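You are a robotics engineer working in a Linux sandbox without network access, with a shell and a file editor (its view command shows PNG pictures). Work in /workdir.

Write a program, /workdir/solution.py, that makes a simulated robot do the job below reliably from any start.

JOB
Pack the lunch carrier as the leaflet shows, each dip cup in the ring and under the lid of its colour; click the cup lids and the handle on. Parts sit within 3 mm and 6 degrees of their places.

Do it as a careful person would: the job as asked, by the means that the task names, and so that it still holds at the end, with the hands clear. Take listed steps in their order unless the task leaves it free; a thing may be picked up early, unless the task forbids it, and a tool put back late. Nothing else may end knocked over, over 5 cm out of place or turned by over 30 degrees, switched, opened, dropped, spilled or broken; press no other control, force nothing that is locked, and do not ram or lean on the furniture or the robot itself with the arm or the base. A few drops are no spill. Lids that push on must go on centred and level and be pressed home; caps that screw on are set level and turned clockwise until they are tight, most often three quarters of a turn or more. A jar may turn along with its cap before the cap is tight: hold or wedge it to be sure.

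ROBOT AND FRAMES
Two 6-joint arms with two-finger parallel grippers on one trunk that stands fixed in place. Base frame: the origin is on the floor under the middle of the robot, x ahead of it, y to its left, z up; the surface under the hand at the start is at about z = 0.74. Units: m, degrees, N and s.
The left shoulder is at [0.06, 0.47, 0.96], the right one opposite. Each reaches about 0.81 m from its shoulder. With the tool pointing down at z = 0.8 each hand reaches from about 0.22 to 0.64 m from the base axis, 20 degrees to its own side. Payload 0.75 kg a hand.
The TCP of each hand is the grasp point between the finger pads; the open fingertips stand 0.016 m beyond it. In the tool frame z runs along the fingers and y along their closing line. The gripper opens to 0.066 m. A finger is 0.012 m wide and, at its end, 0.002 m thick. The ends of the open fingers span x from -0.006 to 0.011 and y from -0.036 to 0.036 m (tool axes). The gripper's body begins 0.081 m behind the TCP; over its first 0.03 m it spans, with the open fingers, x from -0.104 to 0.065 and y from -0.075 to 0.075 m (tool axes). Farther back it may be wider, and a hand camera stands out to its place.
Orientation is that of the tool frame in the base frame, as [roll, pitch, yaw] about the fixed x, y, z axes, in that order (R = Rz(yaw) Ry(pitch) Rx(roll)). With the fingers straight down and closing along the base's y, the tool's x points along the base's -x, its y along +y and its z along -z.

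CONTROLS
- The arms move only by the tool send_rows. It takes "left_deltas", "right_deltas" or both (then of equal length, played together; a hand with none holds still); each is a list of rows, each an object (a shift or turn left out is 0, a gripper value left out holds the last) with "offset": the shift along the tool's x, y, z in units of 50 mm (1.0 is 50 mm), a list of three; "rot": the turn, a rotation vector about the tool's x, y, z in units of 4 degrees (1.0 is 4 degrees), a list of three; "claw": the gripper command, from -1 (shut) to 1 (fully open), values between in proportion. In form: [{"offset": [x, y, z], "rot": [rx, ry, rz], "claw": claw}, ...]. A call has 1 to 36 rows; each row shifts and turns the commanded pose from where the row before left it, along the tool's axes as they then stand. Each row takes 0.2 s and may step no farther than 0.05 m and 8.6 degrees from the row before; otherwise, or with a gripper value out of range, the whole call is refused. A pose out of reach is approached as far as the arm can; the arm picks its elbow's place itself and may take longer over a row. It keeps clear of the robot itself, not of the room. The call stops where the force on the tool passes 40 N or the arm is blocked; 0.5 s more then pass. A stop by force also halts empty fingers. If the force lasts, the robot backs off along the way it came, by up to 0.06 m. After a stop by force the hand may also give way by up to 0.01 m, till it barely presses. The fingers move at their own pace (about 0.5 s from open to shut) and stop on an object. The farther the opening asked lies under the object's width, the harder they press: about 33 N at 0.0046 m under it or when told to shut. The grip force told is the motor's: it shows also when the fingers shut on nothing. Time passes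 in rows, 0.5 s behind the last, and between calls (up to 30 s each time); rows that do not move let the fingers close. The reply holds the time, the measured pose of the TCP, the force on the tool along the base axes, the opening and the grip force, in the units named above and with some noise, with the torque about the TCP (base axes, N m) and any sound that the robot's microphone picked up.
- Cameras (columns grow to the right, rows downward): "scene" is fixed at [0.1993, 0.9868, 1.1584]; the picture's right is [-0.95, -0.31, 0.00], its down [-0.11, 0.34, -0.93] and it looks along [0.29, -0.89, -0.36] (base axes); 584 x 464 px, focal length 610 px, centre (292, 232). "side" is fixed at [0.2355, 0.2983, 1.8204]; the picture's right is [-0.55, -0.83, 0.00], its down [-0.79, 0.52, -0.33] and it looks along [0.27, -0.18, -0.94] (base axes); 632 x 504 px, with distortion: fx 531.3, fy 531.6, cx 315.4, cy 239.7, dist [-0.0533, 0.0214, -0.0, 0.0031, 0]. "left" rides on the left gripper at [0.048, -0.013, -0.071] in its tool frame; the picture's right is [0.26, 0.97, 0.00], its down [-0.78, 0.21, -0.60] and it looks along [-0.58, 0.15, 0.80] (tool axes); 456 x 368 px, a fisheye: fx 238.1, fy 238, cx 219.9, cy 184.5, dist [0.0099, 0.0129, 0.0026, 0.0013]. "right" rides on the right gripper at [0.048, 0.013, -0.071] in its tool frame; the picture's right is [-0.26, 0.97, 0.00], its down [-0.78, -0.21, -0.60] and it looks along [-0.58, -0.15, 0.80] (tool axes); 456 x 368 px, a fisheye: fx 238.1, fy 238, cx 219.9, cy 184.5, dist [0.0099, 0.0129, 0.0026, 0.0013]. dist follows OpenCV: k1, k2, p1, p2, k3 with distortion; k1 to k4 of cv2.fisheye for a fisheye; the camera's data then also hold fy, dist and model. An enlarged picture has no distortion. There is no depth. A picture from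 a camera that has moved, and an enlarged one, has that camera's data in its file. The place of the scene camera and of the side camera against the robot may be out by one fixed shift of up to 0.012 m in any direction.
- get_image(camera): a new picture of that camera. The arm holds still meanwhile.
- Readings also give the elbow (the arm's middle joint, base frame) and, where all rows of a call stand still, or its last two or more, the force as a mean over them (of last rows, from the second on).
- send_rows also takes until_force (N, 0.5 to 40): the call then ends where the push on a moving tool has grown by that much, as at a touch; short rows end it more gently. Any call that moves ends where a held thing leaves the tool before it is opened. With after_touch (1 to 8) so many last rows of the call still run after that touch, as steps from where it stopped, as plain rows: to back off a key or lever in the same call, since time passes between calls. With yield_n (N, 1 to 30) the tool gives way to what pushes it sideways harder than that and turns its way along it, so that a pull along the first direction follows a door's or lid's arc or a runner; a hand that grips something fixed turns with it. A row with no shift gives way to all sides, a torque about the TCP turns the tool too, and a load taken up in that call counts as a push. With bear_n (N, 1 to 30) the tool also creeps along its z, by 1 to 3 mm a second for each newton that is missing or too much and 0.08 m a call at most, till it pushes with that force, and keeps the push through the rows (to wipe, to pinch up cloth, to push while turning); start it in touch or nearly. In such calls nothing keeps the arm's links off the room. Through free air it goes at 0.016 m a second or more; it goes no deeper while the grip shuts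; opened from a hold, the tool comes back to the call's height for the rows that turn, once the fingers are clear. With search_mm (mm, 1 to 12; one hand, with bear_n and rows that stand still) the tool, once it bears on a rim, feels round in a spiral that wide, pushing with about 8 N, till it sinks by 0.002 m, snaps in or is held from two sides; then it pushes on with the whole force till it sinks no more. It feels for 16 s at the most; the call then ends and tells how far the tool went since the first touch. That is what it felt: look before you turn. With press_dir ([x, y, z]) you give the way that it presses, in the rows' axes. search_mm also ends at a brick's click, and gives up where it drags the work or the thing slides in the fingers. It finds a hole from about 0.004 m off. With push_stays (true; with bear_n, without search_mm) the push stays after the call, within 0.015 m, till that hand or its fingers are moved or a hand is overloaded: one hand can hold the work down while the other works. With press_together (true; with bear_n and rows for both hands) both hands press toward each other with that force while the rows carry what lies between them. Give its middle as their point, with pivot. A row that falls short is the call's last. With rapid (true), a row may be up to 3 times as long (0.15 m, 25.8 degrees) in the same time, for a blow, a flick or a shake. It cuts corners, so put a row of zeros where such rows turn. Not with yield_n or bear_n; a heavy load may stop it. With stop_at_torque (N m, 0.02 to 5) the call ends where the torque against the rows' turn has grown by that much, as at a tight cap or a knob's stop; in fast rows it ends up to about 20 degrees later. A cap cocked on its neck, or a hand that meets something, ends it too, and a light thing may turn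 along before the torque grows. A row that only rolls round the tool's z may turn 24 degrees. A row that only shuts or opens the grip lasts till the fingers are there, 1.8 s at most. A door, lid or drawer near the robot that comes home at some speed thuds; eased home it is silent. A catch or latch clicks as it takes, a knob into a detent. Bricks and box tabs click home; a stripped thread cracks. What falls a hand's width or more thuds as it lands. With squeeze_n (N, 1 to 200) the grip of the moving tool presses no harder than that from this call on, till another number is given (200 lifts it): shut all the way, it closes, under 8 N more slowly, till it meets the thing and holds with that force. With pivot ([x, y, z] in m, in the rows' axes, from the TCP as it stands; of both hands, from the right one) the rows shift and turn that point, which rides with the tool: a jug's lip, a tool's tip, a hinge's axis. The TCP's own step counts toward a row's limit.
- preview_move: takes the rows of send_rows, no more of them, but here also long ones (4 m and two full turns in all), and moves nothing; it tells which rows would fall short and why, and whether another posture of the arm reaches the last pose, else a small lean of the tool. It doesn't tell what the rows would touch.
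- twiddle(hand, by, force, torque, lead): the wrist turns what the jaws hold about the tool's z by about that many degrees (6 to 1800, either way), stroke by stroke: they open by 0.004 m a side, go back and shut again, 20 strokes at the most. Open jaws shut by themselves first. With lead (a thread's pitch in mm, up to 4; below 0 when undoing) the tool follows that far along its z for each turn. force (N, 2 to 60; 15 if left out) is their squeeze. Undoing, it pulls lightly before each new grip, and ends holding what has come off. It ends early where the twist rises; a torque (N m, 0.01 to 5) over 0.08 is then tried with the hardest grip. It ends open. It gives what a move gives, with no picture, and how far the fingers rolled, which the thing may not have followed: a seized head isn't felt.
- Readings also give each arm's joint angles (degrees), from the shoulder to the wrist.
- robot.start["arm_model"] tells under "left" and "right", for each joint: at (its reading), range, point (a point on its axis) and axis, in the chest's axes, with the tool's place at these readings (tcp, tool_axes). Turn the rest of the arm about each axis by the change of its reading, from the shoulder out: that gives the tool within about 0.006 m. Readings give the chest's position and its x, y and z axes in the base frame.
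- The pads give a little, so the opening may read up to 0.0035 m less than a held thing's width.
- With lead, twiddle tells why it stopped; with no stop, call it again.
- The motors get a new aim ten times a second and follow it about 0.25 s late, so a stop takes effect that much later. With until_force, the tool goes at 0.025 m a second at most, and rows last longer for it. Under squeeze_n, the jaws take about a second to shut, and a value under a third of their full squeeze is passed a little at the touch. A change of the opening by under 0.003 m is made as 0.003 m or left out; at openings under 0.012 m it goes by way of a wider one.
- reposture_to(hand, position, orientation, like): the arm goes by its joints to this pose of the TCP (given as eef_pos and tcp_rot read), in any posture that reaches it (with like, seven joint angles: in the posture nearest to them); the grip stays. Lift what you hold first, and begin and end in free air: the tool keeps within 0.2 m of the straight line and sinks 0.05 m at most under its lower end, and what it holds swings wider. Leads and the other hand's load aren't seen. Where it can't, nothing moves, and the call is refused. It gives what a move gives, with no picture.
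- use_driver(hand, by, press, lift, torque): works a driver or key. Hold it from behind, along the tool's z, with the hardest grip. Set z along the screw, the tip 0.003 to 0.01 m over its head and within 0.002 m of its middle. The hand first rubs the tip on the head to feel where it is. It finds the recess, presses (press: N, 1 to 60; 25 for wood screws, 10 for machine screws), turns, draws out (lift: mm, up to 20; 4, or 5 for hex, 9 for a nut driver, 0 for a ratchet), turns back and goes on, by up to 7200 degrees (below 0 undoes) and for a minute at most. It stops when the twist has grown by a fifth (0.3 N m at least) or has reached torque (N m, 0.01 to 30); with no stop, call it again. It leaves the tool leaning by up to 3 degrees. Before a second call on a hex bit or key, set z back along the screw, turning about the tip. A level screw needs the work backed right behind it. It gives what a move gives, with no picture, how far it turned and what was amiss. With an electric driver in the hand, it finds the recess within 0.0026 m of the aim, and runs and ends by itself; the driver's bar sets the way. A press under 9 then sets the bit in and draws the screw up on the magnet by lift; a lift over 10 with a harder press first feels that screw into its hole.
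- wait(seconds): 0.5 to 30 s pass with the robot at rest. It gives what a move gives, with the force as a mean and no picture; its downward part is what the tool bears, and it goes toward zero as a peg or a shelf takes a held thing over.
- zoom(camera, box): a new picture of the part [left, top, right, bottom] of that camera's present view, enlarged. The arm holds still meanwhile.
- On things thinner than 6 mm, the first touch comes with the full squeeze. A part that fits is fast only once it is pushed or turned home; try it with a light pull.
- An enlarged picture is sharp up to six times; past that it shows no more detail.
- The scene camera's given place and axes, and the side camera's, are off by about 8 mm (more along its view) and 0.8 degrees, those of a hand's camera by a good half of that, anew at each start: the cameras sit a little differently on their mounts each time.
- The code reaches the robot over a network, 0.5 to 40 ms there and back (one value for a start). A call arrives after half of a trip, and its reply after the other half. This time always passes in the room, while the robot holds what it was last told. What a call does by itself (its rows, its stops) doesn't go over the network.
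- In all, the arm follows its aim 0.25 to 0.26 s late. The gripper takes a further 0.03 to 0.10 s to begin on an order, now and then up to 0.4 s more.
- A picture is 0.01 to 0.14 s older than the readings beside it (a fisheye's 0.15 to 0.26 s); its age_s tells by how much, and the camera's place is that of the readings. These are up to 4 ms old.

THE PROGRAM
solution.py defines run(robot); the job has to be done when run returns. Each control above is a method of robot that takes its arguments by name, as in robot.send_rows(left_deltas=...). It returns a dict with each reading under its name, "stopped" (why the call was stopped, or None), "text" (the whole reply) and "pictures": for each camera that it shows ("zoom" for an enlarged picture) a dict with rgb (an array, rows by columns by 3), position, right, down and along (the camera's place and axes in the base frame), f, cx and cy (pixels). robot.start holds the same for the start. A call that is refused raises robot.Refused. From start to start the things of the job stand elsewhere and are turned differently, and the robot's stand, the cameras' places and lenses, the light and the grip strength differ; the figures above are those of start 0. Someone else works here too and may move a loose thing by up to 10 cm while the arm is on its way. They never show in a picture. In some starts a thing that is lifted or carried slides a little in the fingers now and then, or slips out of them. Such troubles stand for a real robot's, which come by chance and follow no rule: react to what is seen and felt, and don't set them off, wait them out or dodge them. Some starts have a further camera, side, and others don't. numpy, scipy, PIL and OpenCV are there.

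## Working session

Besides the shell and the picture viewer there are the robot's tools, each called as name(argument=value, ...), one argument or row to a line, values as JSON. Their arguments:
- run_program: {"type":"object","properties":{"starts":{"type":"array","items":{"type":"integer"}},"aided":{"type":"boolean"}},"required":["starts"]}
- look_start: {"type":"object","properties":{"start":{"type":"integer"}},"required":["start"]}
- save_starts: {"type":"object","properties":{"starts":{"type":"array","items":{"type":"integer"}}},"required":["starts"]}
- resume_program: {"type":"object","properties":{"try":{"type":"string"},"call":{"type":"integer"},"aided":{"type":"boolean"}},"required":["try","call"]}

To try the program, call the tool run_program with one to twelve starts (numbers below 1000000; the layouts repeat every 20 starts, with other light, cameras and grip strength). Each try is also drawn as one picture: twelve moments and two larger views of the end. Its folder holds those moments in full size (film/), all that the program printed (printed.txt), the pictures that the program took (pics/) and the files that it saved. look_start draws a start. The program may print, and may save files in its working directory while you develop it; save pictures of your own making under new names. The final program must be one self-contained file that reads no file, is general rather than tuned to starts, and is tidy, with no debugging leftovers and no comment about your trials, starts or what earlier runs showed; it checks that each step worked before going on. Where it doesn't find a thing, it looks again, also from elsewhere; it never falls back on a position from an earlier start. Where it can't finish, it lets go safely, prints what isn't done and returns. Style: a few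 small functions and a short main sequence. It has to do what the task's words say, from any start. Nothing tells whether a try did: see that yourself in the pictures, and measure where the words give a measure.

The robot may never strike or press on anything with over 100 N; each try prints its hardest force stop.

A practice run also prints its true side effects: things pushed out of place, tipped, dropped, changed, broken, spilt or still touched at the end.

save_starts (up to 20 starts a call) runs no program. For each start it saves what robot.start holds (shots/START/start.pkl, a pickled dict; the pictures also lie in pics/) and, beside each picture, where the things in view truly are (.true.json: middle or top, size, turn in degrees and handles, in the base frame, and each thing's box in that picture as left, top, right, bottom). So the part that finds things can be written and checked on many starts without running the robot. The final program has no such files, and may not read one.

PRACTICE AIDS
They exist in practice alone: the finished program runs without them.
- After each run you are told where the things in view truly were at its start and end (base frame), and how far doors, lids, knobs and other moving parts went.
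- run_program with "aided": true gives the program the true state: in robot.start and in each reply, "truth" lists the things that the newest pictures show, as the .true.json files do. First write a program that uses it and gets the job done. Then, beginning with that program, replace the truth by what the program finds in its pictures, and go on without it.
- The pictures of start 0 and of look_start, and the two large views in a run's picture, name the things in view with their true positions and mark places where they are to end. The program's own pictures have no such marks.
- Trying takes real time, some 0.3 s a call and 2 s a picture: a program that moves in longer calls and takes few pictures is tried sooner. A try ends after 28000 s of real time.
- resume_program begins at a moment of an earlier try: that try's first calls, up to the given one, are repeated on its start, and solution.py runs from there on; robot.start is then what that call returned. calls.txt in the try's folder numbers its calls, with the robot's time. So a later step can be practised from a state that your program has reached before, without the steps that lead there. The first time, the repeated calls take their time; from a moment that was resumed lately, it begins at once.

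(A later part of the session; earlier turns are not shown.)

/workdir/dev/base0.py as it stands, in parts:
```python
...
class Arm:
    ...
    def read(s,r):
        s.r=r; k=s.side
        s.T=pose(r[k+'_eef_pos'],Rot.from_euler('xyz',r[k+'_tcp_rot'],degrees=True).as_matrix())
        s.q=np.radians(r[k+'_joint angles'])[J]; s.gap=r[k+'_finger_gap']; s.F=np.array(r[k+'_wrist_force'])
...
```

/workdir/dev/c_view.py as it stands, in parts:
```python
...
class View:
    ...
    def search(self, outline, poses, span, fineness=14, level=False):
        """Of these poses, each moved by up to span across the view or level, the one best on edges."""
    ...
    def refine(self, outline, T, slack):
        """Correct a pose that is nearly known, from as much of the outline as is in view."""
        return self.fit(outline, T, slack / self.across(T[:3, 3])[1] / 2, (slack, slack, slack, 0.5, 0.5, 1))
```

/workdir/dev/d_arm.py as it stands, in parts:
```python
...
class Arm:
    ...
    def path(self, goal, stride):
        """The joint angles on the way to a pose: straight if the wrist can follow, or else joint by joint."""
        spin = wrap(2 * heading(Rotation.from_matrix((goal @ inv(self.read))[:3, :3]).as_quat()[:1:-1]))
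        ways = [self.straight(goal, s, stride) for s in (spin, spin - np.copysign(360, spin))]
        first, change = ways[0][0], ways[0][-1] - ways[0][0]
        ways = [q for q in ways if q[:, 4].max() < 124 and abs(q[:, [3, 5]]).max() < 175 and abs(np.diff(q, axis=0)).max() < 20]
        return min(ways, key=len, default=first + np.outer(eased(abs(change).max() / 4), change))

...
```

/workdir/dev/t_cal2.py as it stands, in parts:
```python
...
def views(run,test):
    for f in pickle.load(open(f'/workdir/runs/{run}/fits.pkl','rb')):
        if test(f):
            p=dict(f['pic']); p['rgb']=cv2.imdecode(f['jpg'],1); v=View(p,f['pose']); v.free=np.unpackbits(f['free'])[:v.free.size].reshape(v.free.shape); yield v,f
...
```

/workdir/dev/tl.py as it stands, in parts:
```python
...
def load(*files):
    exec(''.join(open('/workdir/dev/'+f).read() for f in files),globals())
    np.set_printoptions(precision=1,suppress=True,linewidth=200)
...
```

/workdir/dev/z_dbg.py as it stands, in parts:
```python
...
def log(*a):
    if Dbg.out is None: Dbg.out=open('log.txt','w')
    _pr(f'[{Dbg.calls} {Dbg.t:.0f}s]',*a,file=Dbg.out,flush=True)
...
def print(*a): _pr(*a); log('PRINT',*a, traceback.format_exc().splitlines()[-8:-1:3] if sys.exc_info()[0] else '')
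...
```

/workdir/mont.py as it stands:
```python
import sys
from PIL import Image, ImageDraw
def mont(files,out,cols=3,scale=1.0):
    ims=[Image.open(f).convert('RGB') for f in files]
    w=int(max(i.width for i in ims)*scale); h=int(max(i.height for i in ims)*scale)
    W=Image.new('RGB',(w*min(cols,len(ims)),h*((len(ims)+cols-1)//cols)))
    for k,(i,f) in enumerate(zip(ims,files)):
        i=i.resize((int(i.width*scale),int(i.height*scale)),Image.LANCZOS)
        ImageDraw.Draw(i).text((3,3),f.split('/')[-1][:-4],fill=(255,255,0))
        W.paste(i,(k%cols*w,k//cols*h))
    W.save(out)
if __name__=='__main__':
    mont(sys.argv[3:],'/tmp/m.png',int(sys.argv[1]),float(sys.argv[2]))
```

```bash
cd /workdir/dev; cat z_dbg.py mk.sh lg.sh ctx.sh ed.py t_plan.py
```

```text
# ================= development harness
import pickle,time,sys,traceback,os
np.set_printoptions(precision=1,suppress=True,linewidth=220)
TRUE={'left tray':'rice and adobo tray','right tray':'carrier lid tray','frame':'carrier frame','lid':'carrier lid','handle':'carrier handle','blue tin':'blue rice tin','red tin':'red adobo tin','yellow tin':'yellow dip tin',**{c+' cup':c+' dip cup' for c in COLOURS},**{c+' cap':c+' cup lid' for c in COLOURS}}
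class Dbg: calls=0; t=0; n=0; fits=[]; truth={}; out=None; cur=None
def log(*a):
    if Dbg.out is None: Dbg.out=open('log.txt','w')
    _pr(f'[{Dbg.calls} {Dbg.t:.0f}s]',*a,file=Dbg.out,flush=True)
class Rob:
    def __init__(s,r): s.r=r; s.start=r.start; s.Refused=r.Refused
    def __getattr__(s,k):
        def f(**kw):
            Dbg.calls+=1; r=getattr(s.r,k)(**kw); Dbg.t=r.get('t',Dbg.t)
            for t in r.get('truth',[]): Dbg.truth[t['name']]=t
            for key in r:
                if ('sound' in key or 'heard' in key) and r[key]: log('   SOUND',key,repr(r[key]))
            if 'heard' in r['text']: log('   HEARD',r['text'][r['text'].index('heard'):][:100])
            for key in r:
                if 'reach' in key: log('   SHORT',r[key])
            if k=='reposture_to': log('   ANCHOR')
            if r.get('stopped'): log('   STOPPED',r['stopped'])
            if Dbg.n<0: log(r['text'])
            return r
        return f
def pz(T): return f'{T[:3,3]*1e3} yaw {heading(T[:,0]):.1f} lean {lean(T)[:2]}'
def tru(name):
    t=Dbg.truth.get(TRUE.get(name))
    return f"| true {np.array(t['centre'])*1e3} yaw {t['yaw']} tilt {t['tilt']} foot {t['foot_top_z']}" if t else ''
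def caller(skip=('locate','refine','fit','_fit','_move','settle','travel','f','wrapper')):
    f=sys._getframe(2); names=[]
    while f and len(names)<2:
        if f.f_code.co_name not in skip: names.append(f)
        f=f.f_back
    return names
_f=View.fit
def _fit(self,outline,T,blur,slack):
    r=_f(self,outline,T,blur,slack); c=caller(); loc=c[0].f_locals
    name=loc.get('name') or getattr(loc.get('arm'),'load',None) or ''
    if c[0].f_code.co_name=='see_past': name='frame' if c[1].f_code.co_name=='watch' else name.replace('cup','ring').replace('cap','cup')
    if c[0].f_code.co_name=='find_rings': name=loc['c']+' ring'
    Dbg.n+=1
    log(f'  fit#{Dbg.n} {c[0].f_code.co_name}<{c[1].f_code.co_name} {name} q {r[1]:.2f} {pz(r[0])} moved {(r[0][:3,3]-T[:3,3])*1e3} sd {np.sqrt(np.diag(r[2]))[:3]*1e3}',tru(name))
    im=self.picture['rgb'].copy(); im[self.free==0]=im[self.free==0]//2+np.uint8([0,0,50])
    for k,_,px,n in self.trace(outline,r[0]):
        for p in px:
            if abs(p).max()<3000: cv2.circle(im,tuple(int(v) for v in np.round(p*16)),12,(0,255,255),-1,cv2.LINE_AA,4)
    cv2.putText(im,f'{Dbg.n} {c[0].f_code.co_name} {name} {r[1]:.2f}',(3,14),0,.5,(255,0,255),1,cv2.LINE_AA)
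    cv2.imwrite(f'f{Dbg.n:04d}.jpg',im[...,::-1],[1,88])
    Dbg.fits.append(dict(n=Dbg.n,call=Dbg.calls,who=c[0].f_code.co_name,name=name,pose=self.pose,free=np.packbits(self.free),T0=T,T=r[0],q=r[1],cov=r[2],pic={k:v for k,v in self.picture.items() if k!='rgb'},jpg=cv2.imencode('.jpg',self.picture['rgb'],[1,95])[1]))
    return r
View.fit=_fit
_m=Arm.move; Dbg.moves=[]
def _move(self,T,*a,**k):
    q0=self.joints(self.read)
    try: _m(self,T,*a,**k)
    finally:
        Dbg.moves.append(dict(arm=self.side,load=self.load,a=a,k=k,q0=q0,goal=self.joints(self.as_read(T)),cmd=self.command is not None and self.joints(self.command),q=self.joints(self.read),side=Dbg.side,call=Dbg.calls))
        c=caller(); log(f' move {self.side[0]} {c[0].f_code.co_name} to {T[:3,3]*1e3} miss {(self.pose[:3,3]-T[:3,3])*1e3} {norm(angles(inv(T)@self.pose)):.1f}deg q {self.joints(self.read)[3:].round()} F {self.force} gap {self.gap*1e3:.1f}')
Arm.move=_move
_g=Arm.grip
def _grip(self,*a,**k): _g(self,*a,**k); log(f' grip {self.side[0]} {a} gap {self.gap*1e3:.1f} force',self.reply[self.side+'_gripper_force'])
Arm.grip=_grip
_p=plan
def plan(bench,name,goals,*a):
    t=time.process_time(); w=_p(bench,name,goals,*a); Dbg.cur=name
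    log(f'plan {name} {time.process_time()-t:.1f}s',w and f'{w[0].side} start {pz(w[2])} axis {w[3][:3,2].round(2).tolist()} goal {pz(w[4])} clear {clearance(w[2]@w[3],PARTS[name].width+.016,obstacles(bench,name,*a[1:]))*1e3:.0f} {clearance(w[4]@w[3],PARTS[name].width+.007,obstacles(bench,name,*a[1:]))*1e3:.0f}'); return w
_s=Arm.send; Dbg.wr=[]
def _send(self,*a,**k):
    f=sys._getframe(1); Dbg.side=f.f_locals.get('side')
    try: _s(self,*a,**k)
    finally:
        if self.command is not None: Dbg.wr.append(dict(arm=self.side,load=self.load,cmd=self.joints(self.command),q=self.joints(self.read),F=self.force,M=np.array(self.reply[self.side+'_ft_torque']),who=f.f_code.co_name))
        if f.f_code.co_name=='press': t=f.f_locals['touch']; log('   PRESS',(self.pose[:3,3]-t[:3,3])*1e3,angles(self.pose@inv(t)),'F',self.force,tru(Dbg.cur))
Arm.send=_send
_st=descend
def descend(arm,eye,goal,height,*a,**k):
    m=_st(arm,eye,goal,height,*a,**k); log(f'   MISS {arm.load} h {height*1e3:.0f}',m[:3,3]*1e3,angles(m)); return m
def save(bench,k):
    pickle.dump(dict(ver=1,calls=Dbg.calls,places=bench.places,stack=bench.stack,homes=bench.homes,k=k,arms=[{a:v for a,v in arm.__dict__.items() if a not in('robot','wide','reply')}|{'pic':arm.wide.picture} for arm in bench.arms]),open(f'state{k}.pkl','wb'))
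def restore(robot,f):
    S=pickle.load(open(f,'rb')); bench=Bench.__new__(Bench); bench.places,bench.stack=S['places'],S['stack']; arms=[]; bench.homes=S.get('homes',{})
    for d in S['arms']:
        a=Arm.__new__(Arm); a.__dict__.update(d); a.robot=robot; a.clicks=0; a.friction=d.get('friction',np.array([0.15, 1.0, 0.45, 0.15, 0.2, 0.2])); a.wide=View(d['pic'],np.eye(4)); a.reply=robot.start; arms.append(a)
        if not S.get('ver'): a.command=None; a.sag,a.friction=np.array([[0, 1.25, -0.6, 0, 0.35, 0], [0.15, 0.95, 0.5, 0.15, 0.25, 0.2]])
    bench.left,bench.right=bench.arms=tuple(arms); Dbg.calls=S['calls']; return bench,S['k']
_pr=print
def print(*a): _pr(*a); log('PRINT',*a, traceback.format_exc().splitlines()[-8:-1:3] if sys.exc_info()[0] else '')
def run(robot):
    robot=Rob(robot); bench,first=restore(robot,RESUME) if RESUME else (Bench(robot),0)
    try:
        for k,(step,*args) in enumerate([(Bench.survey,)]+[(s,n) for n,s in STEPS.items()]):
            if k<first: continue
            if k>=LAST: k-=1; break
            log(f'STEP {k}',step.__name__,args,f'cpu {time.process_time():.0f}'); save(bench,k)
            if not attempt(bench,step,*args): print('NOT DONE',k,args); break
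        save(bench,k+1)
        if LAST==99: attempt(bench,recover)
        if 'extra' in globals(): extra(bench)
        log('END')
    except Exception as e:
        log('ERROR',traceback.format_exc()); print('step',k,repr(e))
    pickle.dump(Dbg.wr,open('wr.pkl','wb')); pickle.dump(Dbg.moves,open('moves.pkl','wb')); pickle.dump(Dbg.fits,open('fits.pkl','wb'))
#!/bin/bash
# mk.sh [state file|None] [last step]
cd /workdir/dev; cat a_geom.py b_shapes.py c_view.py d_arm.py e_world.py f_plan.py g_steps.py z_dbg.py $3 > ../solution.py
if [ -n "$1" ] && [ "$1" != None ]; then echo "RESUME='/workdir/runs/$1'" >> ../solution.py; python -c "import pickle;print('call',pickle.load(open('/workdir/runs/$1','rb'))['calls'])"; else echo "RESUME=None" >> ../solution.py; fi
echo "LAST=${2:-99}" >> ../solution.py; cd /tmp; python -c "import sys;sys.path.insert(0,'/workdir');import solution"
#!/bin/bash
# lg.sh RUN [grep pattern] : compact log
grep -E "${2:-.}" /workdir/runs/$1/log.txt | sed -E 's/ sd \[[^]]*\]//; s/ +/ /g; s/\[ /[/g; s/ \]/]/g' | cut -c1-${W:-200}
#!/bin/bash
# ctx.sh RUN pattern before after [max lines]
W=260 /workdir/dev/lg.sh $1 | grep -v "move . \(park\|hover\|find\)\| grip " | sed -E 's/ q \[[^]]*\] F/ F/; s/ moved \[[^]]*\]//; s/ foot.*//; s/^\[([0-9]+) [0-9]+s\]/\1/; s/ gap [0-9.]+$//' | grep -m${5:-1} -B$3 -A$4 -E "$2" | cut -c1-150
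def sub(f,a,b,n=1):
    f='/workdir/dev/'+f; s=open(f).read(); assert a in s,(f,a); open(f,'w').write(s.replace(a,b,n))
def between(f,a,b,new):
    f='/workdir/dev/'+f; s=open(f).read(); i=s.index(a); j=s.index(b,i+1) if b else len(s); open(f,'w').write(s[:i]+new+s[j:])
import sys; sys.path.insert(0,'/workdir/dev')
exec(open('/workdir/dev/tl.py').read()); load('a_geom.py','b_shapes.py','c_view.py','d_arm.py','e_world.py','f_plan.py','g_steps.py')
from lay import layout as truth
TRUE={'left tray':'rice and adobo tray','right tray':'carrier lid tray','frame':'carrier frame','lid':'carrier lid','handle':'carrier handle','blue tin':'blue rice tin','red tin':'red adobo tin','yellow tin':'yellow dip tin',**{c+' cup':c+' dip cup' for c in COLOURS},**{c+' cap':c+' cup lid' for c in COLOURS}}
class R: pass
def bench_of(s):
    r=R(); r.start=pickle.load(open(f'/workdir/shots/{s}/start.pkl','rb')); b=Bench(r); D=truth(s)
    for n,t in TRUE.items():
        if t not in D: D[t]={**D['carrier lid tray']}; D[t]['centre']=np.add(D[t]['centre'],(0,.57,0))
        t=D[t]; T=shift(*t['centre'][:2],t['foot_top_z'][0])@turn(z=t['yaw'])
        if 'tray' in n: T=shift(*T[:3,3])
        if n=='handle' and t['tilt']>45: T=T@shift(y=-.022)@LYING
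        b.places[n]=T
    return b
def tl_(T): return np.degrees(np.arccos(np.clip(-T[2,2],-1,1)))
def pick_up(b,arm,name,st,g):
    b.last=(arm,name,st,g); p=obstacles(b,name); del b.places[name]
    out.append(f"{name[0]+name.split()[-1][:3]}:{arm.side[0].upper()}{tl_(st@g):.0f}({clearance(st@g,PARTS[name].width+.016,p)*1e3:.0f})")
def set_down(b,arm,goal):
    _,name,st,g=b.last; out[-1]+=f'->{goal[0,3]:.2f},{goal[1,3]:.2f}({clearance(goal@g,PARTS[name].width+.007,obstacles(b))*1e3:.0f})'; b.places[name]=goal
def bring(b,name,goals,lift,*ign,watch=False):
    arm,goal=fetch(b,name,goals,lift,*ign); g=b.last[3]; out[-1]+=f'{tl_(goal@g):.0f}({clearance(goal@g,PARTS[name].width+.007,obstacles(b,*ign))*1e3:.0f})'; b.places[name]=goal
    if watch:
        hand=np.concatenate([apply(T,HAND_POINTS) for T in (shift(z=lift)@goal@g,goal@g)]); T=lookout(b.other(arm),apply(b.places['frame'],.15*UP),hand)
        out[-1]+=f'w{clearance(T,OPEN,hand)*1e3:.0f}'
facing_out=lambda T:[T@turn(z=a) for a in (0,-12,12,-24,24)]
LID_SEAT,HANDLE_SEAT=SEATS['lid'],SEATS['handle']
def attempt(f,*a,**k):
    try: f(*a,**k)
    except Failed as e: out.append('!!'+str(e).upper())
if __name__=='__main__':
  for s in map(int,sys.argv[1:]):
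    t0=time.time(); b=bench_of(s); out=[]; attempt(place_frame,b,'frame'); print(s,*out); out=[]; F=b.places['frame']
    for n in list(SEATS)[:3]: attempt(bring,b,n,turned(n,F@shift(z=SEATS[n])),POST_TOP-SEATS[n]-.0334+.05,watch=True)
    print('   ',*out); keep=dict(b.places)
    for flip in 0,180:
        out=[]; b.places=dict(keep)
        for c,a in zip(COLOURS,(210,90,330)): b.places[c+' ring']=F@turn(z=a+flip)@shift(RING_CIRCLE,0,.104)
        for c in COLOURS: attempt(bring,b,c+' cup',facing_out(b.places[c+' ring']),.075,c+' ring')
        for c in COLOURS: attempt(bring,b,c+' cap',facing_out(b.places[c+' ring']@shift(z=CAP_SEAT)),.065,c+' ring',c+' cup')
        print('   ',*out)
    out=[]; attempt(bring,b,'lid',turned('lid',F@shift(z=LID_SEAT)),.06,watch=True); attempt(bring,b,'handle',turned('handle',F@shift(z=HANDLE_SEAT)),.06,watch=True)
    print('   ',*out,f'{time.time()-t0:.0f}s',flush=True)
```

```bash
cd /workdir; ls runs | tail -20; for r in 035_start8 035_start13; do echo == $r; dev/ctx.sh $r "plan frame" 0 26; done
```

```text
028_start1
029_start1
030_start1
031_start1
032_start1
033_start1
034_start0
034_start2
034_start3
034_start4
034_start5
034_start6
035_start1
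035_start10
035_start11
035_start12
035_start13
035_start7
035_start8
035_start9
== 035_start8
124 plan frame 0.2s left start [438. 140.8 740.] yaw 72.1 lean [0. -0.] axis [0.0, 0.0, -1.0] goal [300. 110.9 740.] yaw 180.0 lean [0. 0.] clear 88 3
129 fit#36 examine<pick_up frame q 0.77 [437.5 140.4 740.4] yaw 72.0 lean [-0.1 0.] | true [441. 147. 824.] yaw -108.0 tilt 0
130 move l pick_up to [463.2 209.7 934.4] miss [1.8 1.7 0.1] 0.1deg F [2. -3. 4.8]
132 fit#37 pick_up<fetch frame q 0.71 [438.7 141.3 741.5] yaw 72.1 lean [0. -0.] | true [441. 147. 824.] yaw -108.0 tilt 0
133 move l pick_up to [464.4 211.2 925.5] miss [0.9 -0. 1.4] 0.2deg F [2.3 -1.9 5.2]
134 move l pick_up to [464.4 211.2 885.5] miss [0.5 0.1 0.9] 0.2deg F [1.5 -1.2 4.3]
136 move l pick_up to [464.7 211.1 925.2] miss [-2.3 2. -10.3] 1.2deg F [0.3 -0.1 -11.9]
137 move l set_down to [462.4 213.1 1020.] miss [0.9 -0.9 -3.8] 0.5deg F [3.8 -2.2 -9.3]
138 move l set_down to [225.7 114.1 1020.] miss [-1.9 0.3 1.9] 0.3deg F [7.4 -13.9 -0.5]
139 move l set_down to [225.7 114.1 928.7] miss [-1.1 0.3 1.9] 0.2deg F [0.3 -2.1 0.9]
140 fit#38 track<set_down frame q 0.30 [291.1 112.2 783.] yaw 179.7 lean [-3.1 -2.2] | true [284. 142. 846.] yaw 29.0 tilt 20
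140 fit#39 track<set_down frame q 0.27 [284.7 103.5 775.8] yaw 178.1 lean [-0.8 -5.8] | true [284. 142. 846.] yaw 29.0 tilt 20
141 move l set_down to [225.7 114.1 901.7] miss [0.5 -1. 1.9] 0.7deg F [0.2 -2.8 5.1]
142 move l set_down to [225.7 114.1 879.7] miss [-3.3 -8.1 8.2] 2.0deg F [-0.8 -9.6 15.]
144 move l let_go to [222.4 107.6 938.] miss [-0.4 -0.1 5.7] 0.8deg F [0.9 0.4 -8.3]
145 fit#40 examine<set_down frame q 0.35 [300.2 108.5 746.] yaw 179.9 lean [-2.2 1.] | true [298. 143. 824.] yaw 24.0 tilt 0
145 STEP 2 lower_on ['blue tin'] cpu 74
145 ERROR Traceback (most recent call last):
 File "solution.py", line 1326, in run
 if not attempt(bench,step,*args): print('NOT DONE',k,args); break
 ~~~~~~~^^^^^^^^^^^^^^^^^^
 File "solution.py", line 1215, in attempt
 step(bench, *arguments)
 ~~~~^^^^^^^^^^^^^^^^^^^
 File "solution.py", line 1124, in lower_on
 arm, goal = fetch(bench, name, turned(name, bench.places['frame'] @ shift(z=SEATS[name])), mouth + 0.045)
 ~~~~~~~~~~~~^^^^^^^^^
== 035_start13
127 plan frame 0.2s left start [436.3 112.4 740.] yaw -179.4 lean [0. 0.] axis [0.0, 0.0, -1.0] goal [350. 89.7 740.] yaw 180.0 lean [0. 0.] clear 113
132 fit#40 examine<pick_up frame q 0.75 [436.4 115.1 737.2] yaw -179.4 lean [-0.2 -0.1] | true [437. 110. 824.] yaw 0.0 tilt 0
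133 move l pick_up to [359.4 110.4 931.2] miss [0.5 -0.5 -1.2] 0.3deg F [10.2 -11.1 0.1]
135 fit#41 pick_up<fetch frame q 0.76 [437.7 114.9 739.3] yaw -179.8 lean [-0.1 -0.3] | true [437. 110. 824.] yaw 0.0 tilt 0
136 move l pick_up to [360.9 111.5 923.7] miss [-0.7 0.9 -3.] 0.6deg F [-0.3 0.2 3.2]
137 move l pick_up to [360.7 111.5 883.7] miss [0.5 -0.5 1.3] 0.2deg F [2.3 -1.3 4.3]
139 move l pick_up to [361.1 110.9 924.5] miss [-0.3 0. -3.2] 0.8deg F [1.2 -0.8 -10.4]
140 move l set_down to [360.8 110.9 1020.] miss [-1.4 0. -0.7] 0.2deg F [1.8 -2.7 -9.4]
141 move l set_down to [272.7 86.2 1020.] miss [0.1 0.9 -2.] 0.5deg F [8.5 -15.3 -0.3]
142 move l set_down to [272.7 86.2 929.9] miss [0.2 -0.1 -3.6] 0.1deg F [0.7 -1.3 0.5]
143 fit#42 track<set_down frame q 0.20 [342.4 81.9 780.6] yaw -177.3 lean [4.3 -1.4] | true [342. 81. 856.] yaw 3.0 tilt 12
143 fit#43 track<set_down frame q 0.50 [332.6 71.9 774.5] yaw -175.1 lean [6.7 -4.2] | true [342. 81. 856.] yaw 3.0 tilt 12
144 move l set_down to [279.1 92.8 905.5] miss [0.4 -1.8 0.3] 0.3deg F [-4.2 9.7 -3.6]
145 move l set_down to [279.1 92.8 883.5] miss [-6.8 -6.3 9.3] 1.2deg F [-4.5 -4.7 17.7]
147 move l let_go to [272.8 84.4 937.] miss [-0.8 -2.5 7.2] 1.1deg F [0.1 0. -6.4]
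148 fit#44 examine<set_down frame q 0.34 [338.1 69.4 752.6] yaw -175.0 lean [-1.2 -2.2] | true [338. 75. 830.] yaw 6.0 tilt 7
148 STEP 2 lower_on ['blue tin'] cpu 69
148 ERROR Traceback (most recent call last):
 File "solution.py", line 1326, in run
 if not attempt(bench,step,*args): print('NOT DONE',k,args); break
 ~~~~~~~^^^^^^^^^^^^^^^^^^
 File "solution.py", line 1215, in attempt
 step(bench, *arguments)
 ~~~~^^^^^^^^^^^^^^^^^^^
 File "solution.py", line 1124, in lower_on
 arm, goal = fetch(bench, name, turned(name, bench.places['frame'] @ shift(z=SEATS[name])), mouth + 0.045)
 ~~~~~~~~~~~~^^^^^^^^^
```

```bash
cd /workdir; for r in runs/034_start* runs/035_start*; do b=$(basename $r); echo "== $b $(dev/ctx.sh $b 'plan frame' 0 0 | sed -E 's/.*(left|right) start/\1/; s/lean \[[^]]*\]//g')"; dev/lg.sh $b "(track|examine)<set_down frame" | sed -E 's/moved \[[^]]*\]//; s/foot.*//' | tail -3 | cut -c12-170; done; python mont.py 3 0.6 runs/035_start8/f0038.jpg runs/035_start13/f0042.jpg runs/035_start13/f0043.jpg
```

```text
== 034_start0 left [489.9 149.4 740.] yaw 66.5  axis [0.0, 0.0, -1.0] goal [400. 109.8 740.] yaw 180.0  clear 108
fit#42 track<set_down frame q 0.56 [389.1 95.7 778.3] yaw 178.8 lean [2.8 -4.5]  | true [396. 99. 860.] yaw -2.0 tilt 7 
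fit#43 examine<set_down frame q 0.77 [395.6 102.1 740.7] yaw -179.6 lean [-0.3 0.1]  | true [394. 96. 824.] yaw 0.0 tilt 0 
== 034_start2 left [461.3 142.7 740.] yaw 68.9  axis [0.0, 0.0, -1.0] goal [400. 100.5 740.] yaw 180.0  clear 113 
fit#54 track<set_down frame q 0.46 [386.2 88.4 775.4] yaw -178.5 lean [0.3 -2.1]  | true [399. 108. 866.] yaw 2.0 tilt 8 
fit#55 track<set_down frame q 0.62 [386.1 86.8 777.7] yaw -178.1 lean [6.2 -1.9]  | true [399. 108. 866.] yaw 2.0 tilt 8 
fit#56 examine<set_down frame q 0.79 [391.3 81.1 739.] yaw 178.4 lean [0.5 -0.]  | true [398. 95. 824.] yaw -2.0 tilt 0 
== 034_start3 
== 034_start4 left [403. 118.2 740.] yaw 173.2  axis [0.0, 0.0, -1.0] goal [350. 51.6 740.] yaw 180.0  clear 83 4
fit#49 track<set_down frame q 0.28 [330.5 37.9 778.5] yaw -170.0 lean [-3.2 -0.5]  | true [346. 56. 855.] yaw 5.0 tilt 11 
fit#50 track<set_down frame q 0.70 [332. 39.5 772.8] yaw -175.1 lean [8.6 -5.1]  | true [346. 56. 855.] yaw 5.0 tilt 11 
fit#51 examine<set_down frame q 0.78 [337.6 29.3 741.5] yaw 178.1 lean [-0.2 -0.6]  | true [343. 33. 824.] yaw -1.0 tilt 0 
== 034_start5 left [466.2 108.7 740.] yaw -167.4  axis [0.0, 0.0, -1.0] goal [410. 79. 740.] yaw 180.0  clear 134
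fit#47 track<set_down frame q 0.27 [405.2 81.4 787.1] yaw 178.0 lean [3.2 -1.1]  | true [404. 89. 861.] yaw 3.0 tilt 11 
fit#48 track<set_down frame q 0.79 [393.3 66.1 780.] yaw -177.5 lean [8.5 -7.9]  | true [404. 89. 861.] yaw 3.0 tilt 11 
fit#49 examine<set_down frame q 0.67 [400.6 59. 746.2] yaw -177.2 lean [-0.2 -2.9]  | true [402. 74. 824.] yaw 4.0 tilt 0 
== 034_start6 left [480.1 24. 740.] yaw 168.4  axis [0.0, 0.0, -1.0] goal [360. 27.6 740.] yaw 180.0  clear 115 4
fit#52 track<set_down frame q 0.28 [355.5 25.5 800.1] yaw 178.7 lean [3.7 -2.8]  | true [359. 28. 865.] yaw 4.0 tilt 12 
fit#53 track<set_down frame q 0.70 [345.1 8.1 787.5] yaw -175.6 lean [10.5 -5.5]  | true [359. 28. 865.] yaw 4.0 tilt 12 
fit#54 examine<set_down frame q 0.78 [355.3 12.4 742.2] yaw 176.8 lean [0.1 -0.]  | true [361. 17. 824.] yaw -3.0 tilt 0 
== 035_start1 left [485.5 115.4 740.] yaw 173.9  axis [0.0, 0.0, -1.0] goal [300. 66.1 740.] yaw 180.0  clear 115
fit#40 track<set_down frame q 0.23 [294.4 64. 792.5] yaw 178.3 lean [4. -1.9]  | true [291. 54. 861.] yaw 4.0 tilt 11 
fit#41 track<set_down frame q 0.42 [281.5 45.6 782.1] yaw -174.4 lean [7.3 -4.6]  | true [291. 54. 861.] yaw 4.0 tilt 11 
fit#42 examine<set_down frame q 0.66 [283. 46.9 741.4] yaw -175.8 lean [0.2 -0.7]  | true [281. 41. 824.] yaw 5.0 tilt 0 
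== 035_start10 left [481.8 207.7 740.] yaw 161.0  axis [0.0, 0.0, -1.0] goal [350. 157.1 740.] yaw 180.0  clear 11
fit#37 track<set_down frame q 0.66 [344. 157.5 779.4] yaw -179.9 lean [-0. -0.7]  | true [345. 154. 865.] yaw -180.0 tilt 3 
fit#38 examine<set_down frame q 0.75 [353.9 158.2 740.9] yaw -180.0 lean [0.2 0.2]  | true [351. 156. 824.] yaw -180.0 tilt 0 
== 035_start11 left [433.3 231.2 740.] yaw 177.4  axis [0.0, 0.0, -1.0] goal [300. 167.2 740.] yaw 180.0  clear 112
fit#40 track<set_down frame q 0.24 [291.8 176.5 791.3] yaw 179.3 lean [2.8 -2.9]  | true [292. 170. 855.] yaw 8.0 tilt 13 
fit#41 track<set_down frame q 0.40 [279.9 150.4 776.1] yaw -175.9 lean [5. -9.2]  | true [292. 170. 855.] yaw 8.0 tilt 13 
fit#42 examine<set_down frame q 0.75 [297.2 167.9 741.3] yaw -175.9 lean [0.1 -0.4]  | true [299. 170. 824.] yaw 4.0 tilt 0 
== 035_start12 left [581.1 60.2 740.] yaw 160.6  axis [-0.1, 0.18, -0.98] goal [400. 68.7 740.] yaw 180.0  clear 1
fit#50 examine<set_down frame q 0.76 [582.4 78.1 742.5] yaw 165.8 lean [0. 0.2]  | true [576. 69. 824.] yaw -14.0 tilt 0 
fit#53 track<set_down frame q 0.72 [386.7 79.3 778.6] yaw 176.6 lean [-6.1 -4.4]  | true [390. 58. 862.] yaw -3.0 tilt 9 
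fit#54 examine<set_down frame q 0.76 [387.4 80.8 739.4] yaw -177.0 lean [-0.2 0.2]  | true [381. 67. 824.] yaw 3.0 tilt 0 
== 035_start13 left [436.3 112.4 740.] yaw -179.4  axis [0.0, 0.0, -1.0] goal [350. 89.7 740.] yaw 180.0  clear 113
fit#42 track<set_down frame q 0.20 [342.4 81.9 780.6] yaw -177.3 lean [4.3 -1.4]  | true [342. 81. 856.] yaw 3.0 tilt 12 
fit#43 track<set_down frame q 0.50 [332.6 71.9 774.5] yaw -175.1 lean [6.7 -4.2]  | true [342. 81. 856.] yaw 3.0 tilt 12 
fit#44 examine<set_down frame q 0.34 [338.1 69.4 752.6] yaw -175.0 lean [-1.2 -2.2]  | true [338. 75. 830.] yaw 6.0 tilt 7 
== 035_start7 left [471.4 94.4 740.] yaw 167.9  axis [0.0, 0.0, -1.0] goal [350. 63.5 740.] yaw 180.0  clear 115 4
fit#41 track<set_down frame q 0.25 [343.4 67.2 787.3] yaw 178.5 lean [3.4 -1.9]  | true [345. 71. 857.] yaw 4.0 tilt 11 
fit#42 track<set_down frame q 0.53 [331.4 50.3 776.1] yaw -175.1 lean [6.1 -7.1]  | true [345. 71. 857.] yaw 4.0 tilt 11 
fit#43 examine<set_down frame q 0.78 [340. 47.6 741.4] yaw 179.3 lean [0. -0.3]  | true [345. 56. 824.] yaw 0.0 tilt 0 
== 035_start8 left [438. 140.8 740.] yaw 72.1  axis [0.0, 0.0, -1.0] goal [300. 110.9 740.] yaw 180.0  clear 88 3
fit#38 track<set_down frame q 0.30 [291.1 112.2 783.] yaw 179.7 lean [-3.1 -2.2]  | true [284. 142. 846.] yaw 29.0 tilt 20 
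fit#39 track<set_down frame q 0.27 [284.7 103.5 775.8] yaw 178.1 lean [-0.8 -5.8]  | true [284. 142. 846.] yaw 29.0 tilt 20 
fit#40 examine<set_down frame q 0.35 [300.2 108.5 746.] yaw 179.9 lean [-2.2 1.]  | true [298. 143. 824.] yaw 24.0 tilt 0 
== 035_start9 left [494.5 132.5 740.] yaw -176.9  axis [0.0, 0.0, -1.0] goal [350. 107.2 740.] yaw 180.0  clear 
fit#40 track<set_down frame q 0.21 [344.5 104.4 776.7] yaw -178.2 lean [1.1 -0.3]  | true [343. 101. 860.] yaw -175.0 tilt 12 
fit#41 track<set_down frame q 0.57 [334. 91.3 777.] yaw -173.8 lean [8.3 -4.1]  | true [343. 101. 860.] yaw -175.0 tilt 12 
fit#42 examine<set_down frame q 0.77 [339.2 86.1 740.1] yaw 177.6 lean [-0.1 -0.3]  | true [338. 81. 824.] yaw 178.0 tilt 0 
```

View /tmp/m.png

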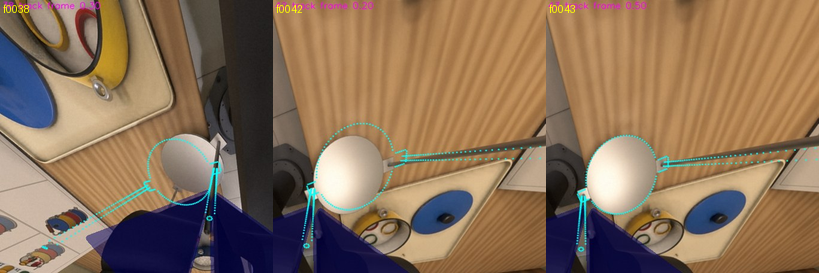

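```bash
cd /workdir/dev; cat tl.py t_watch.py | head -70; ./ctx.sh 035_start1 "does not slip" 14 1; ./lg.sh 035_start12 "STOPPED|PRINT" | head
```

```text
import json,glob,pickle,sys,time
from PIL import Image
def load(*files):
    exec(''.join(open('/workdir/dev/'+f).read() for f in files),globals())
    np.set_printoptions(precision=1,suppress=True,linewidth=200)
def picfile(f):
    p=json.load(open(f[:-4]+'.json')); p['rgb']=np.array(Image.open(f).convert('RGB')); return p
def draw(view,items,scale=1,text=''):
    im=cv2.resize(np.ascontiguousarray(view.picture['rgb']),None,fx=scale,fy=scale,interpolation=cv2.INTER_CUBIC)
    f=cv2.resize(view.free,None,fx=scale,fy=scale); im[f==0]=im[f==0]//2+np.uint8([0,0,60])
    for o,T,c in items:
        for k,_,px,n in view.trace(o,T):
            for p in px:
                if abs(p).max()<3000: cv2.circle(im,tuple(int(v) for v in np.round(((p+.5)*scale-.5)*16)),16,c,-1,cv2.LINE_AA,4)
    for i,l in enumerate(text.split('\n')): cv2.putText(im,l,(3,14+14*i),0,.45,(255,255,0),1,cv2.LINE_AA)
    return im
def sheet(ims,cols,out='/tmp/m.png',scale=1):
    h=max(i.shape[0] for i in ims); w=max(i.shape[1] for i in ims)
    W=np.zeros((h*((len(ims)+cols-1)//cols),w*min(cols,len(ims)),3),np.uint8)
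    for k,i in enumerate(ims): W[k//cols*h:k//cols*h+i.shape[0],k%cols*w:k%cols*w+i.shape[1]]=i
    if scale!=1: W=cv2.resize(W,None,fx=scale,fy=scale,interpolation=cv2.INTER_AREA)
    Image.fromarray(W).save(out)
__name__='x'
exec(open('/workdir/dev/t_cal2.py').read())
load('a_geom.py','b_shapes.py','c_view.py','d_arm.py','e_world.py','f_plan.py','g_steps.py')
import re,os
def truths(run):
    R={}
    for l in open(f'/workdir/runs/{run}/log.txt'):
        m=re.search(r'fit#(\d+) .*\| true \[([^\]]*)\] yaw (\S+)',l)
        if m: R[int(m[1])]=(np.array(m[2].split(),float),float(m[3]))
    return R
def cases(runs):
    for run in runs:
        tr=truths(run); F=pickle.load(open(f'/workdir/runs/{run}/fits.pkl','rb'))
        for v,f in views(run,lambda f:f['who']=='see_past' and f['name']=='frame'):
            nxt=[g for g in F if f['n']<g['n']<=f['n']+3 and g['who']=='track'][1:]
            if not nxt: continue
            name=nxt[0]['name']; pk=list(SEATS)[:list(SEATS).index(name)]
            half={'handle':.031,'lid':.0155}.get(name,.025)
            e=np.mean([np.r_[apply(g['T'],half*UP)*1e3-tr[g['n']][0],wrap(heading(g['T'][:,0])-tr[g['n']][1],180)] for g in nxt],0)
            yield run,v,f,name,pk,e,tr[f['n']]
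def err(T,t,e,name):
    d=np.r_[apply(stood(T),.084*UP)*1e3-t[0],wrap(heading(T[:,0])-t[1],180)]-e
    d[:2]=d[:2]+(apply(T,.16*UP)-apply(stood(T),.16*UP))[:2]*1e3
    return d if name!='lid' else d*[1,1,1,0]
def ears_outline(eye):
    ears = []
    for x in -POST, POST:
        ears += cylinder((x, 0, 0.0334), (x, 0, 0.0424), 0.00925, eye, 'any', 24, inner=True)
        ears.append((*circle(0.006, 0.0424, 16, x), 'any'))
    return ears
def v2(packed,eye):
    if not packed: return frame_outline(eye)
    lower=[p for n in packed[:-1] for p in placed(ears_outline,shift(z=SEATS[n]),eye)]
    return stack_outline(packed,eye)+only(lower,clear_of(eye,.064,0,SEATS[packed[-1]]+.005))
if sys.argv[1:]:
  ims=[]
  for run,v,f,name,pk,e,t in cases([os.path.basename(d) for r in sys.argv[1:] for d in sorted(glob.glob(f'/workdir/runs/{r}*'))]):
    out=[]
    for o in stack_outline,v2:
        o=partial(o,pk); T,q,c=v.locate(o,[f['T0']@turn(z=a) for a in (0,-3,3,-6,6)],.025,4); out+=[err(T,t,e,name),f'{q:.2f}']
    print(run[-6:],f'{name:10}',*out,f'elev {np.degrees(np.arcsin(unit(v.pose[:3,3]-apply(T,.16*UP))[2])):.0f}')
    if name=='handle': ims.append(draw(v,[(o,T,(255,255,0))],1.2))
  sheet(ims[:3],3)
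354 move l descend to [318.2 29.3 883.2] miss [1.2 -1. 0.9] 0.1deg F [1.7 -2.3 4.9]
355 fit#110 track<descend green cup q 0.68 [316.1 30.3 851.9] yaw -23.9 lean [0.1 0.1] | true [314. 26. 867.] yaw -83.0 tilt 0
355 MISS green cup h 10 [1.5 -0.2 0.7] [-0.1 -0.1 0.]
356 move l steer to [319.3 28.7 898.] miss [0. -1. -4.7] 0.7deg F [-0.5 1. -7.5]
357 move l descend to [318. 29.4 883.3] miss [0.8 -0.3 0.5] 0.2deg F [5.6 -10.3 1.5]
358 fit#111 track<descend green cup q 0.68 [315.9 31.2 851.5] yaw -23.9 lean [0.2 0.1] | true [314. 27. 867.] yaw -83.0 tilt 0
358 MISS green cup h 10 [1. 0.4 0.2] [-0.1 -0.2 0.1]
359 move l centre_on to [318. 29.4 876.4] miss [-0.5 0.3 -0.7] 0.3deg F [1.4 -3.1 4.]
361 fit#112 track<centre_on green cup q 0.54 [314.8 30.2 842.4] yaw -24.0 lean [0.2 0.2] | true [313. 26. 859.] yaw -82.0 tilt 1
361 fit#113 track<centre_on green cup q 0.63 [312.9 28.4 844.9] yaw -25.5 lean [9.3 -1.1] | true [313. 26. 859.] yaw -82.0 tilt 1
362 move l centre_on to [318. 29.4 873.4] miss [0.6 -1.4 1.2] 0.1deg F [-8.7 14.6 -1.6]
364 fit#114 track<centre_on green cup q 0.55 [314.2 27. 846.5] yaw -25.3 lean [9.3 -1.3] | true [315. 25. 861.] yaw -81.0 tilt 6
365 move l centre_on to [318. 29.4 871.4] miss [0.6 -0.9 1.2] 0.3deg F [8.8 -13.8 3.4]
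367 fit#115 track<centre_on green cup q 0.63 [311.7 29.2 845.] yaw -25.5 lean [9.5 -1.3] | true [312. 27. 859.] yaw -81.0 tilt 0
367 PRINT Trouble: the green cup does not slip into place. [' arm, goal = centre_on(bench, name, ring_outline, ring_outline, 0)', ' settle(arm, arm, g
369 move l recover to [317.1 29.8 1020.] miss [0. -0.7 -5.4] 0.6deg F [-0.8 0.7 -6.7]
[152 251s] STOPPED stopped in row 3 (left hand): the force on the tool passed its limit at 40 N (the readings are from after the stop); the commanded pose is now the measured one
[152 251s] PRINT Trouble: the left arm stopped: stopped in row 3 (left hand): the force on the tool passed its limit at 40 N (the readings are from after the stop); the commanded pose is now the measu
[177 286s] STOPPED stopped in row 5 (left hand): the force on the tool passed its limit at 40 N (the readings are from after the stop); the commanded pose is now the measured one
[177 286s] PRINT Trouble: the left arm stopped: stopped in row 5 (left hand): the force on the tool passed its limit at 40 N (the readings are from after the stop); the commanded pose is now the measu
[184 294s] STOPPED stopped in row 4 (left hand): the force on the tool passed its limit at 40 N (the readings are from after the stop); the commanded pose is now the measured one
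[184 294s] PRINT Trouble: the left arm stopped: stopped in row 4 (left hand): the force on the tool passed its limit at 40 N (the readings are from after the stop); the commanded pose is now the measu
[339 524s] PRINT Trouble: the red cup has to be taken in another way. [" arm, goal = fetch(bench, name, goals, 0.07, colour + ' ring', colour + ' cup')", ' pick_up(bench, *way[:-1])', " raise Failed(f
```

```bash
cd /workdir/dev; cat t_cal2.py; cat > t_set.py <<'E'
__name__='x'
exec(open('/workdir/dev/t_cal2.py').read())
load('a_geom.py','b_shapes.py','c_view.py','d_arm.py','e_world.py','f_plan.py','g_steps.py')
import re,os
def info(run):
    R={}
    for l in open(f'/workdir/runs/{run}/log.txt'):
        m=re.search(r'fit#(\d+) (\S+) .*\| true \[([^\]]*)\] yaw (\S+) tilt (\S+)',l)
        if m: R[int(m[1])]=(m[2],np.array(m[3].split(),float),float(m[4]),float(m[5]))
    return R
for d in sorted(glob.glob('/workdir/runs/03[45]_*')):
    run=os.path.basename(d); I=info(run); last=-1; out=[]
    for v,f in views(run,lambda f:f['who']=='track' and f['name'].endswith('cup')):
        if I[f['n']][0]!='track<centre_on' or f['T0'][2,3]>.86 or f['call']==last: continue
        last=f['call']; c=f['name'].split()[0]
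        T,q,_=v.refine(partial(cup_top_outline,c),f['T0'],.001)
        out.append(f"{f['q']:.2f}/{q:.2f} dz {(T[2,3]-f['T'][2,3])*1e3:.1f}")
    print(run,*out,sep=' | ')
E
OMP_NUM_THREADS=1 python t_set.py
```

```text
exec(open('/workdir/dev/t_cal.py').read())
def views(run,test):
    for f in pickle.load(open(f'/workdir/runs/{run}/fits.pkl','rb')):
        if test(f):
            p=dict(f['pic']); p['rgb']=cv2.imdecode(f['jpg'],1); v=View(p,f['pose']); v.free=np.unpackbits(f['free'])[:v.free.size].reshape(v.free.shape); yield v,f
if __name__=='__main__':
  items=[[v,f['T'],()] for r in ('028_start1','024_start0','024_start2','024_start3','020_start0') for v,f in views(r,lambda f:f['name']=='lid' and f['q']>.5 and f['n'] not in (13,16,18) or (f['name']=='lid' and f['who']=='examine' and f['q']>.6))]
  print(len(items))
  def make(p):
    def o(eye): return cylinder((0,0,p[1]),(0,0,p[2]),p[0],eye,'blue',100)+cylinder((0,0,p[4]),(0,0,p[5]),p[3],eye,'dark',30)
    return o
  p=calib(items,make,[64,5,7.3,11.8,21,30],free=[2,3,4,5],slack=(.02,.02,.02,3,3,3))
  for v,T,_ in items: print(T[:3,3]*1e3,lean(T))
  sheet([draw(v,[(make(p*1e-3),T,(255,255,0))]) for v,T,_ in items[:9]],3)
034_start0 | 0.59/0.73 dz -1.4 | 0.65/0.78 dz -0.5 | 0.63/0.74 dz -1.7
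034_start2 | 0.74/0.83 dz 0.1 | 0.63/0.78 dz -1.0 | 0.62/0.75 dz -1.2
034_start3
034_start4 | 0.57/0.70 dz -0.4 | 0.69/0.78 dz -0.4 | 0.63/0.78 dz -0.8
034_start5 | 0.73/0.84 dz -0.1 | 0.65/0.77 dz -0.6 | 0.64/0.74 dz -0.0
034_start6 | 0.71/0.79 dz -0.2 | 0.71/0.78 dz 0.2 | 0.62/0.78 dz -0.9 | 0.65/0.74 dz -0.4
035_start1 | 0.69/0.74 dz -1.1 | 0.57/0.63 dz -0.1 | 0.54/0.74 dz -0.9 | 0.55/0.55 dz -0.8 | 0.63/0.62 dz -1.2 | 0.60/0.76 dz -0.4
035_start10 | 0.63/0.79 dz -0.5 | 0.69/0.77 dz 0.0 | 0.61/0.76 dz -0.8
035_start11 | 0.67/0.77 dz -1.5 | 0.56/0.75 dz -1.0 | 0.59/0.69 dz -0.4
035_start12 | 0.67/0.79 dz 0.2 | 0.63/0.78 dz 0.1 | 0.62/0.76 dz -0.1
035_start13
035_start7 | 0.73/0.82 dz -0.0 | 0.61/0.77 dz 0.5 | 0.63/0.77 dz -0.1
035_start8
035_start9 | 0.71/0.80 dz -0.1 | 0.65/0.76 dz -1.2 | 0.53/0.72 dz -1.4
```

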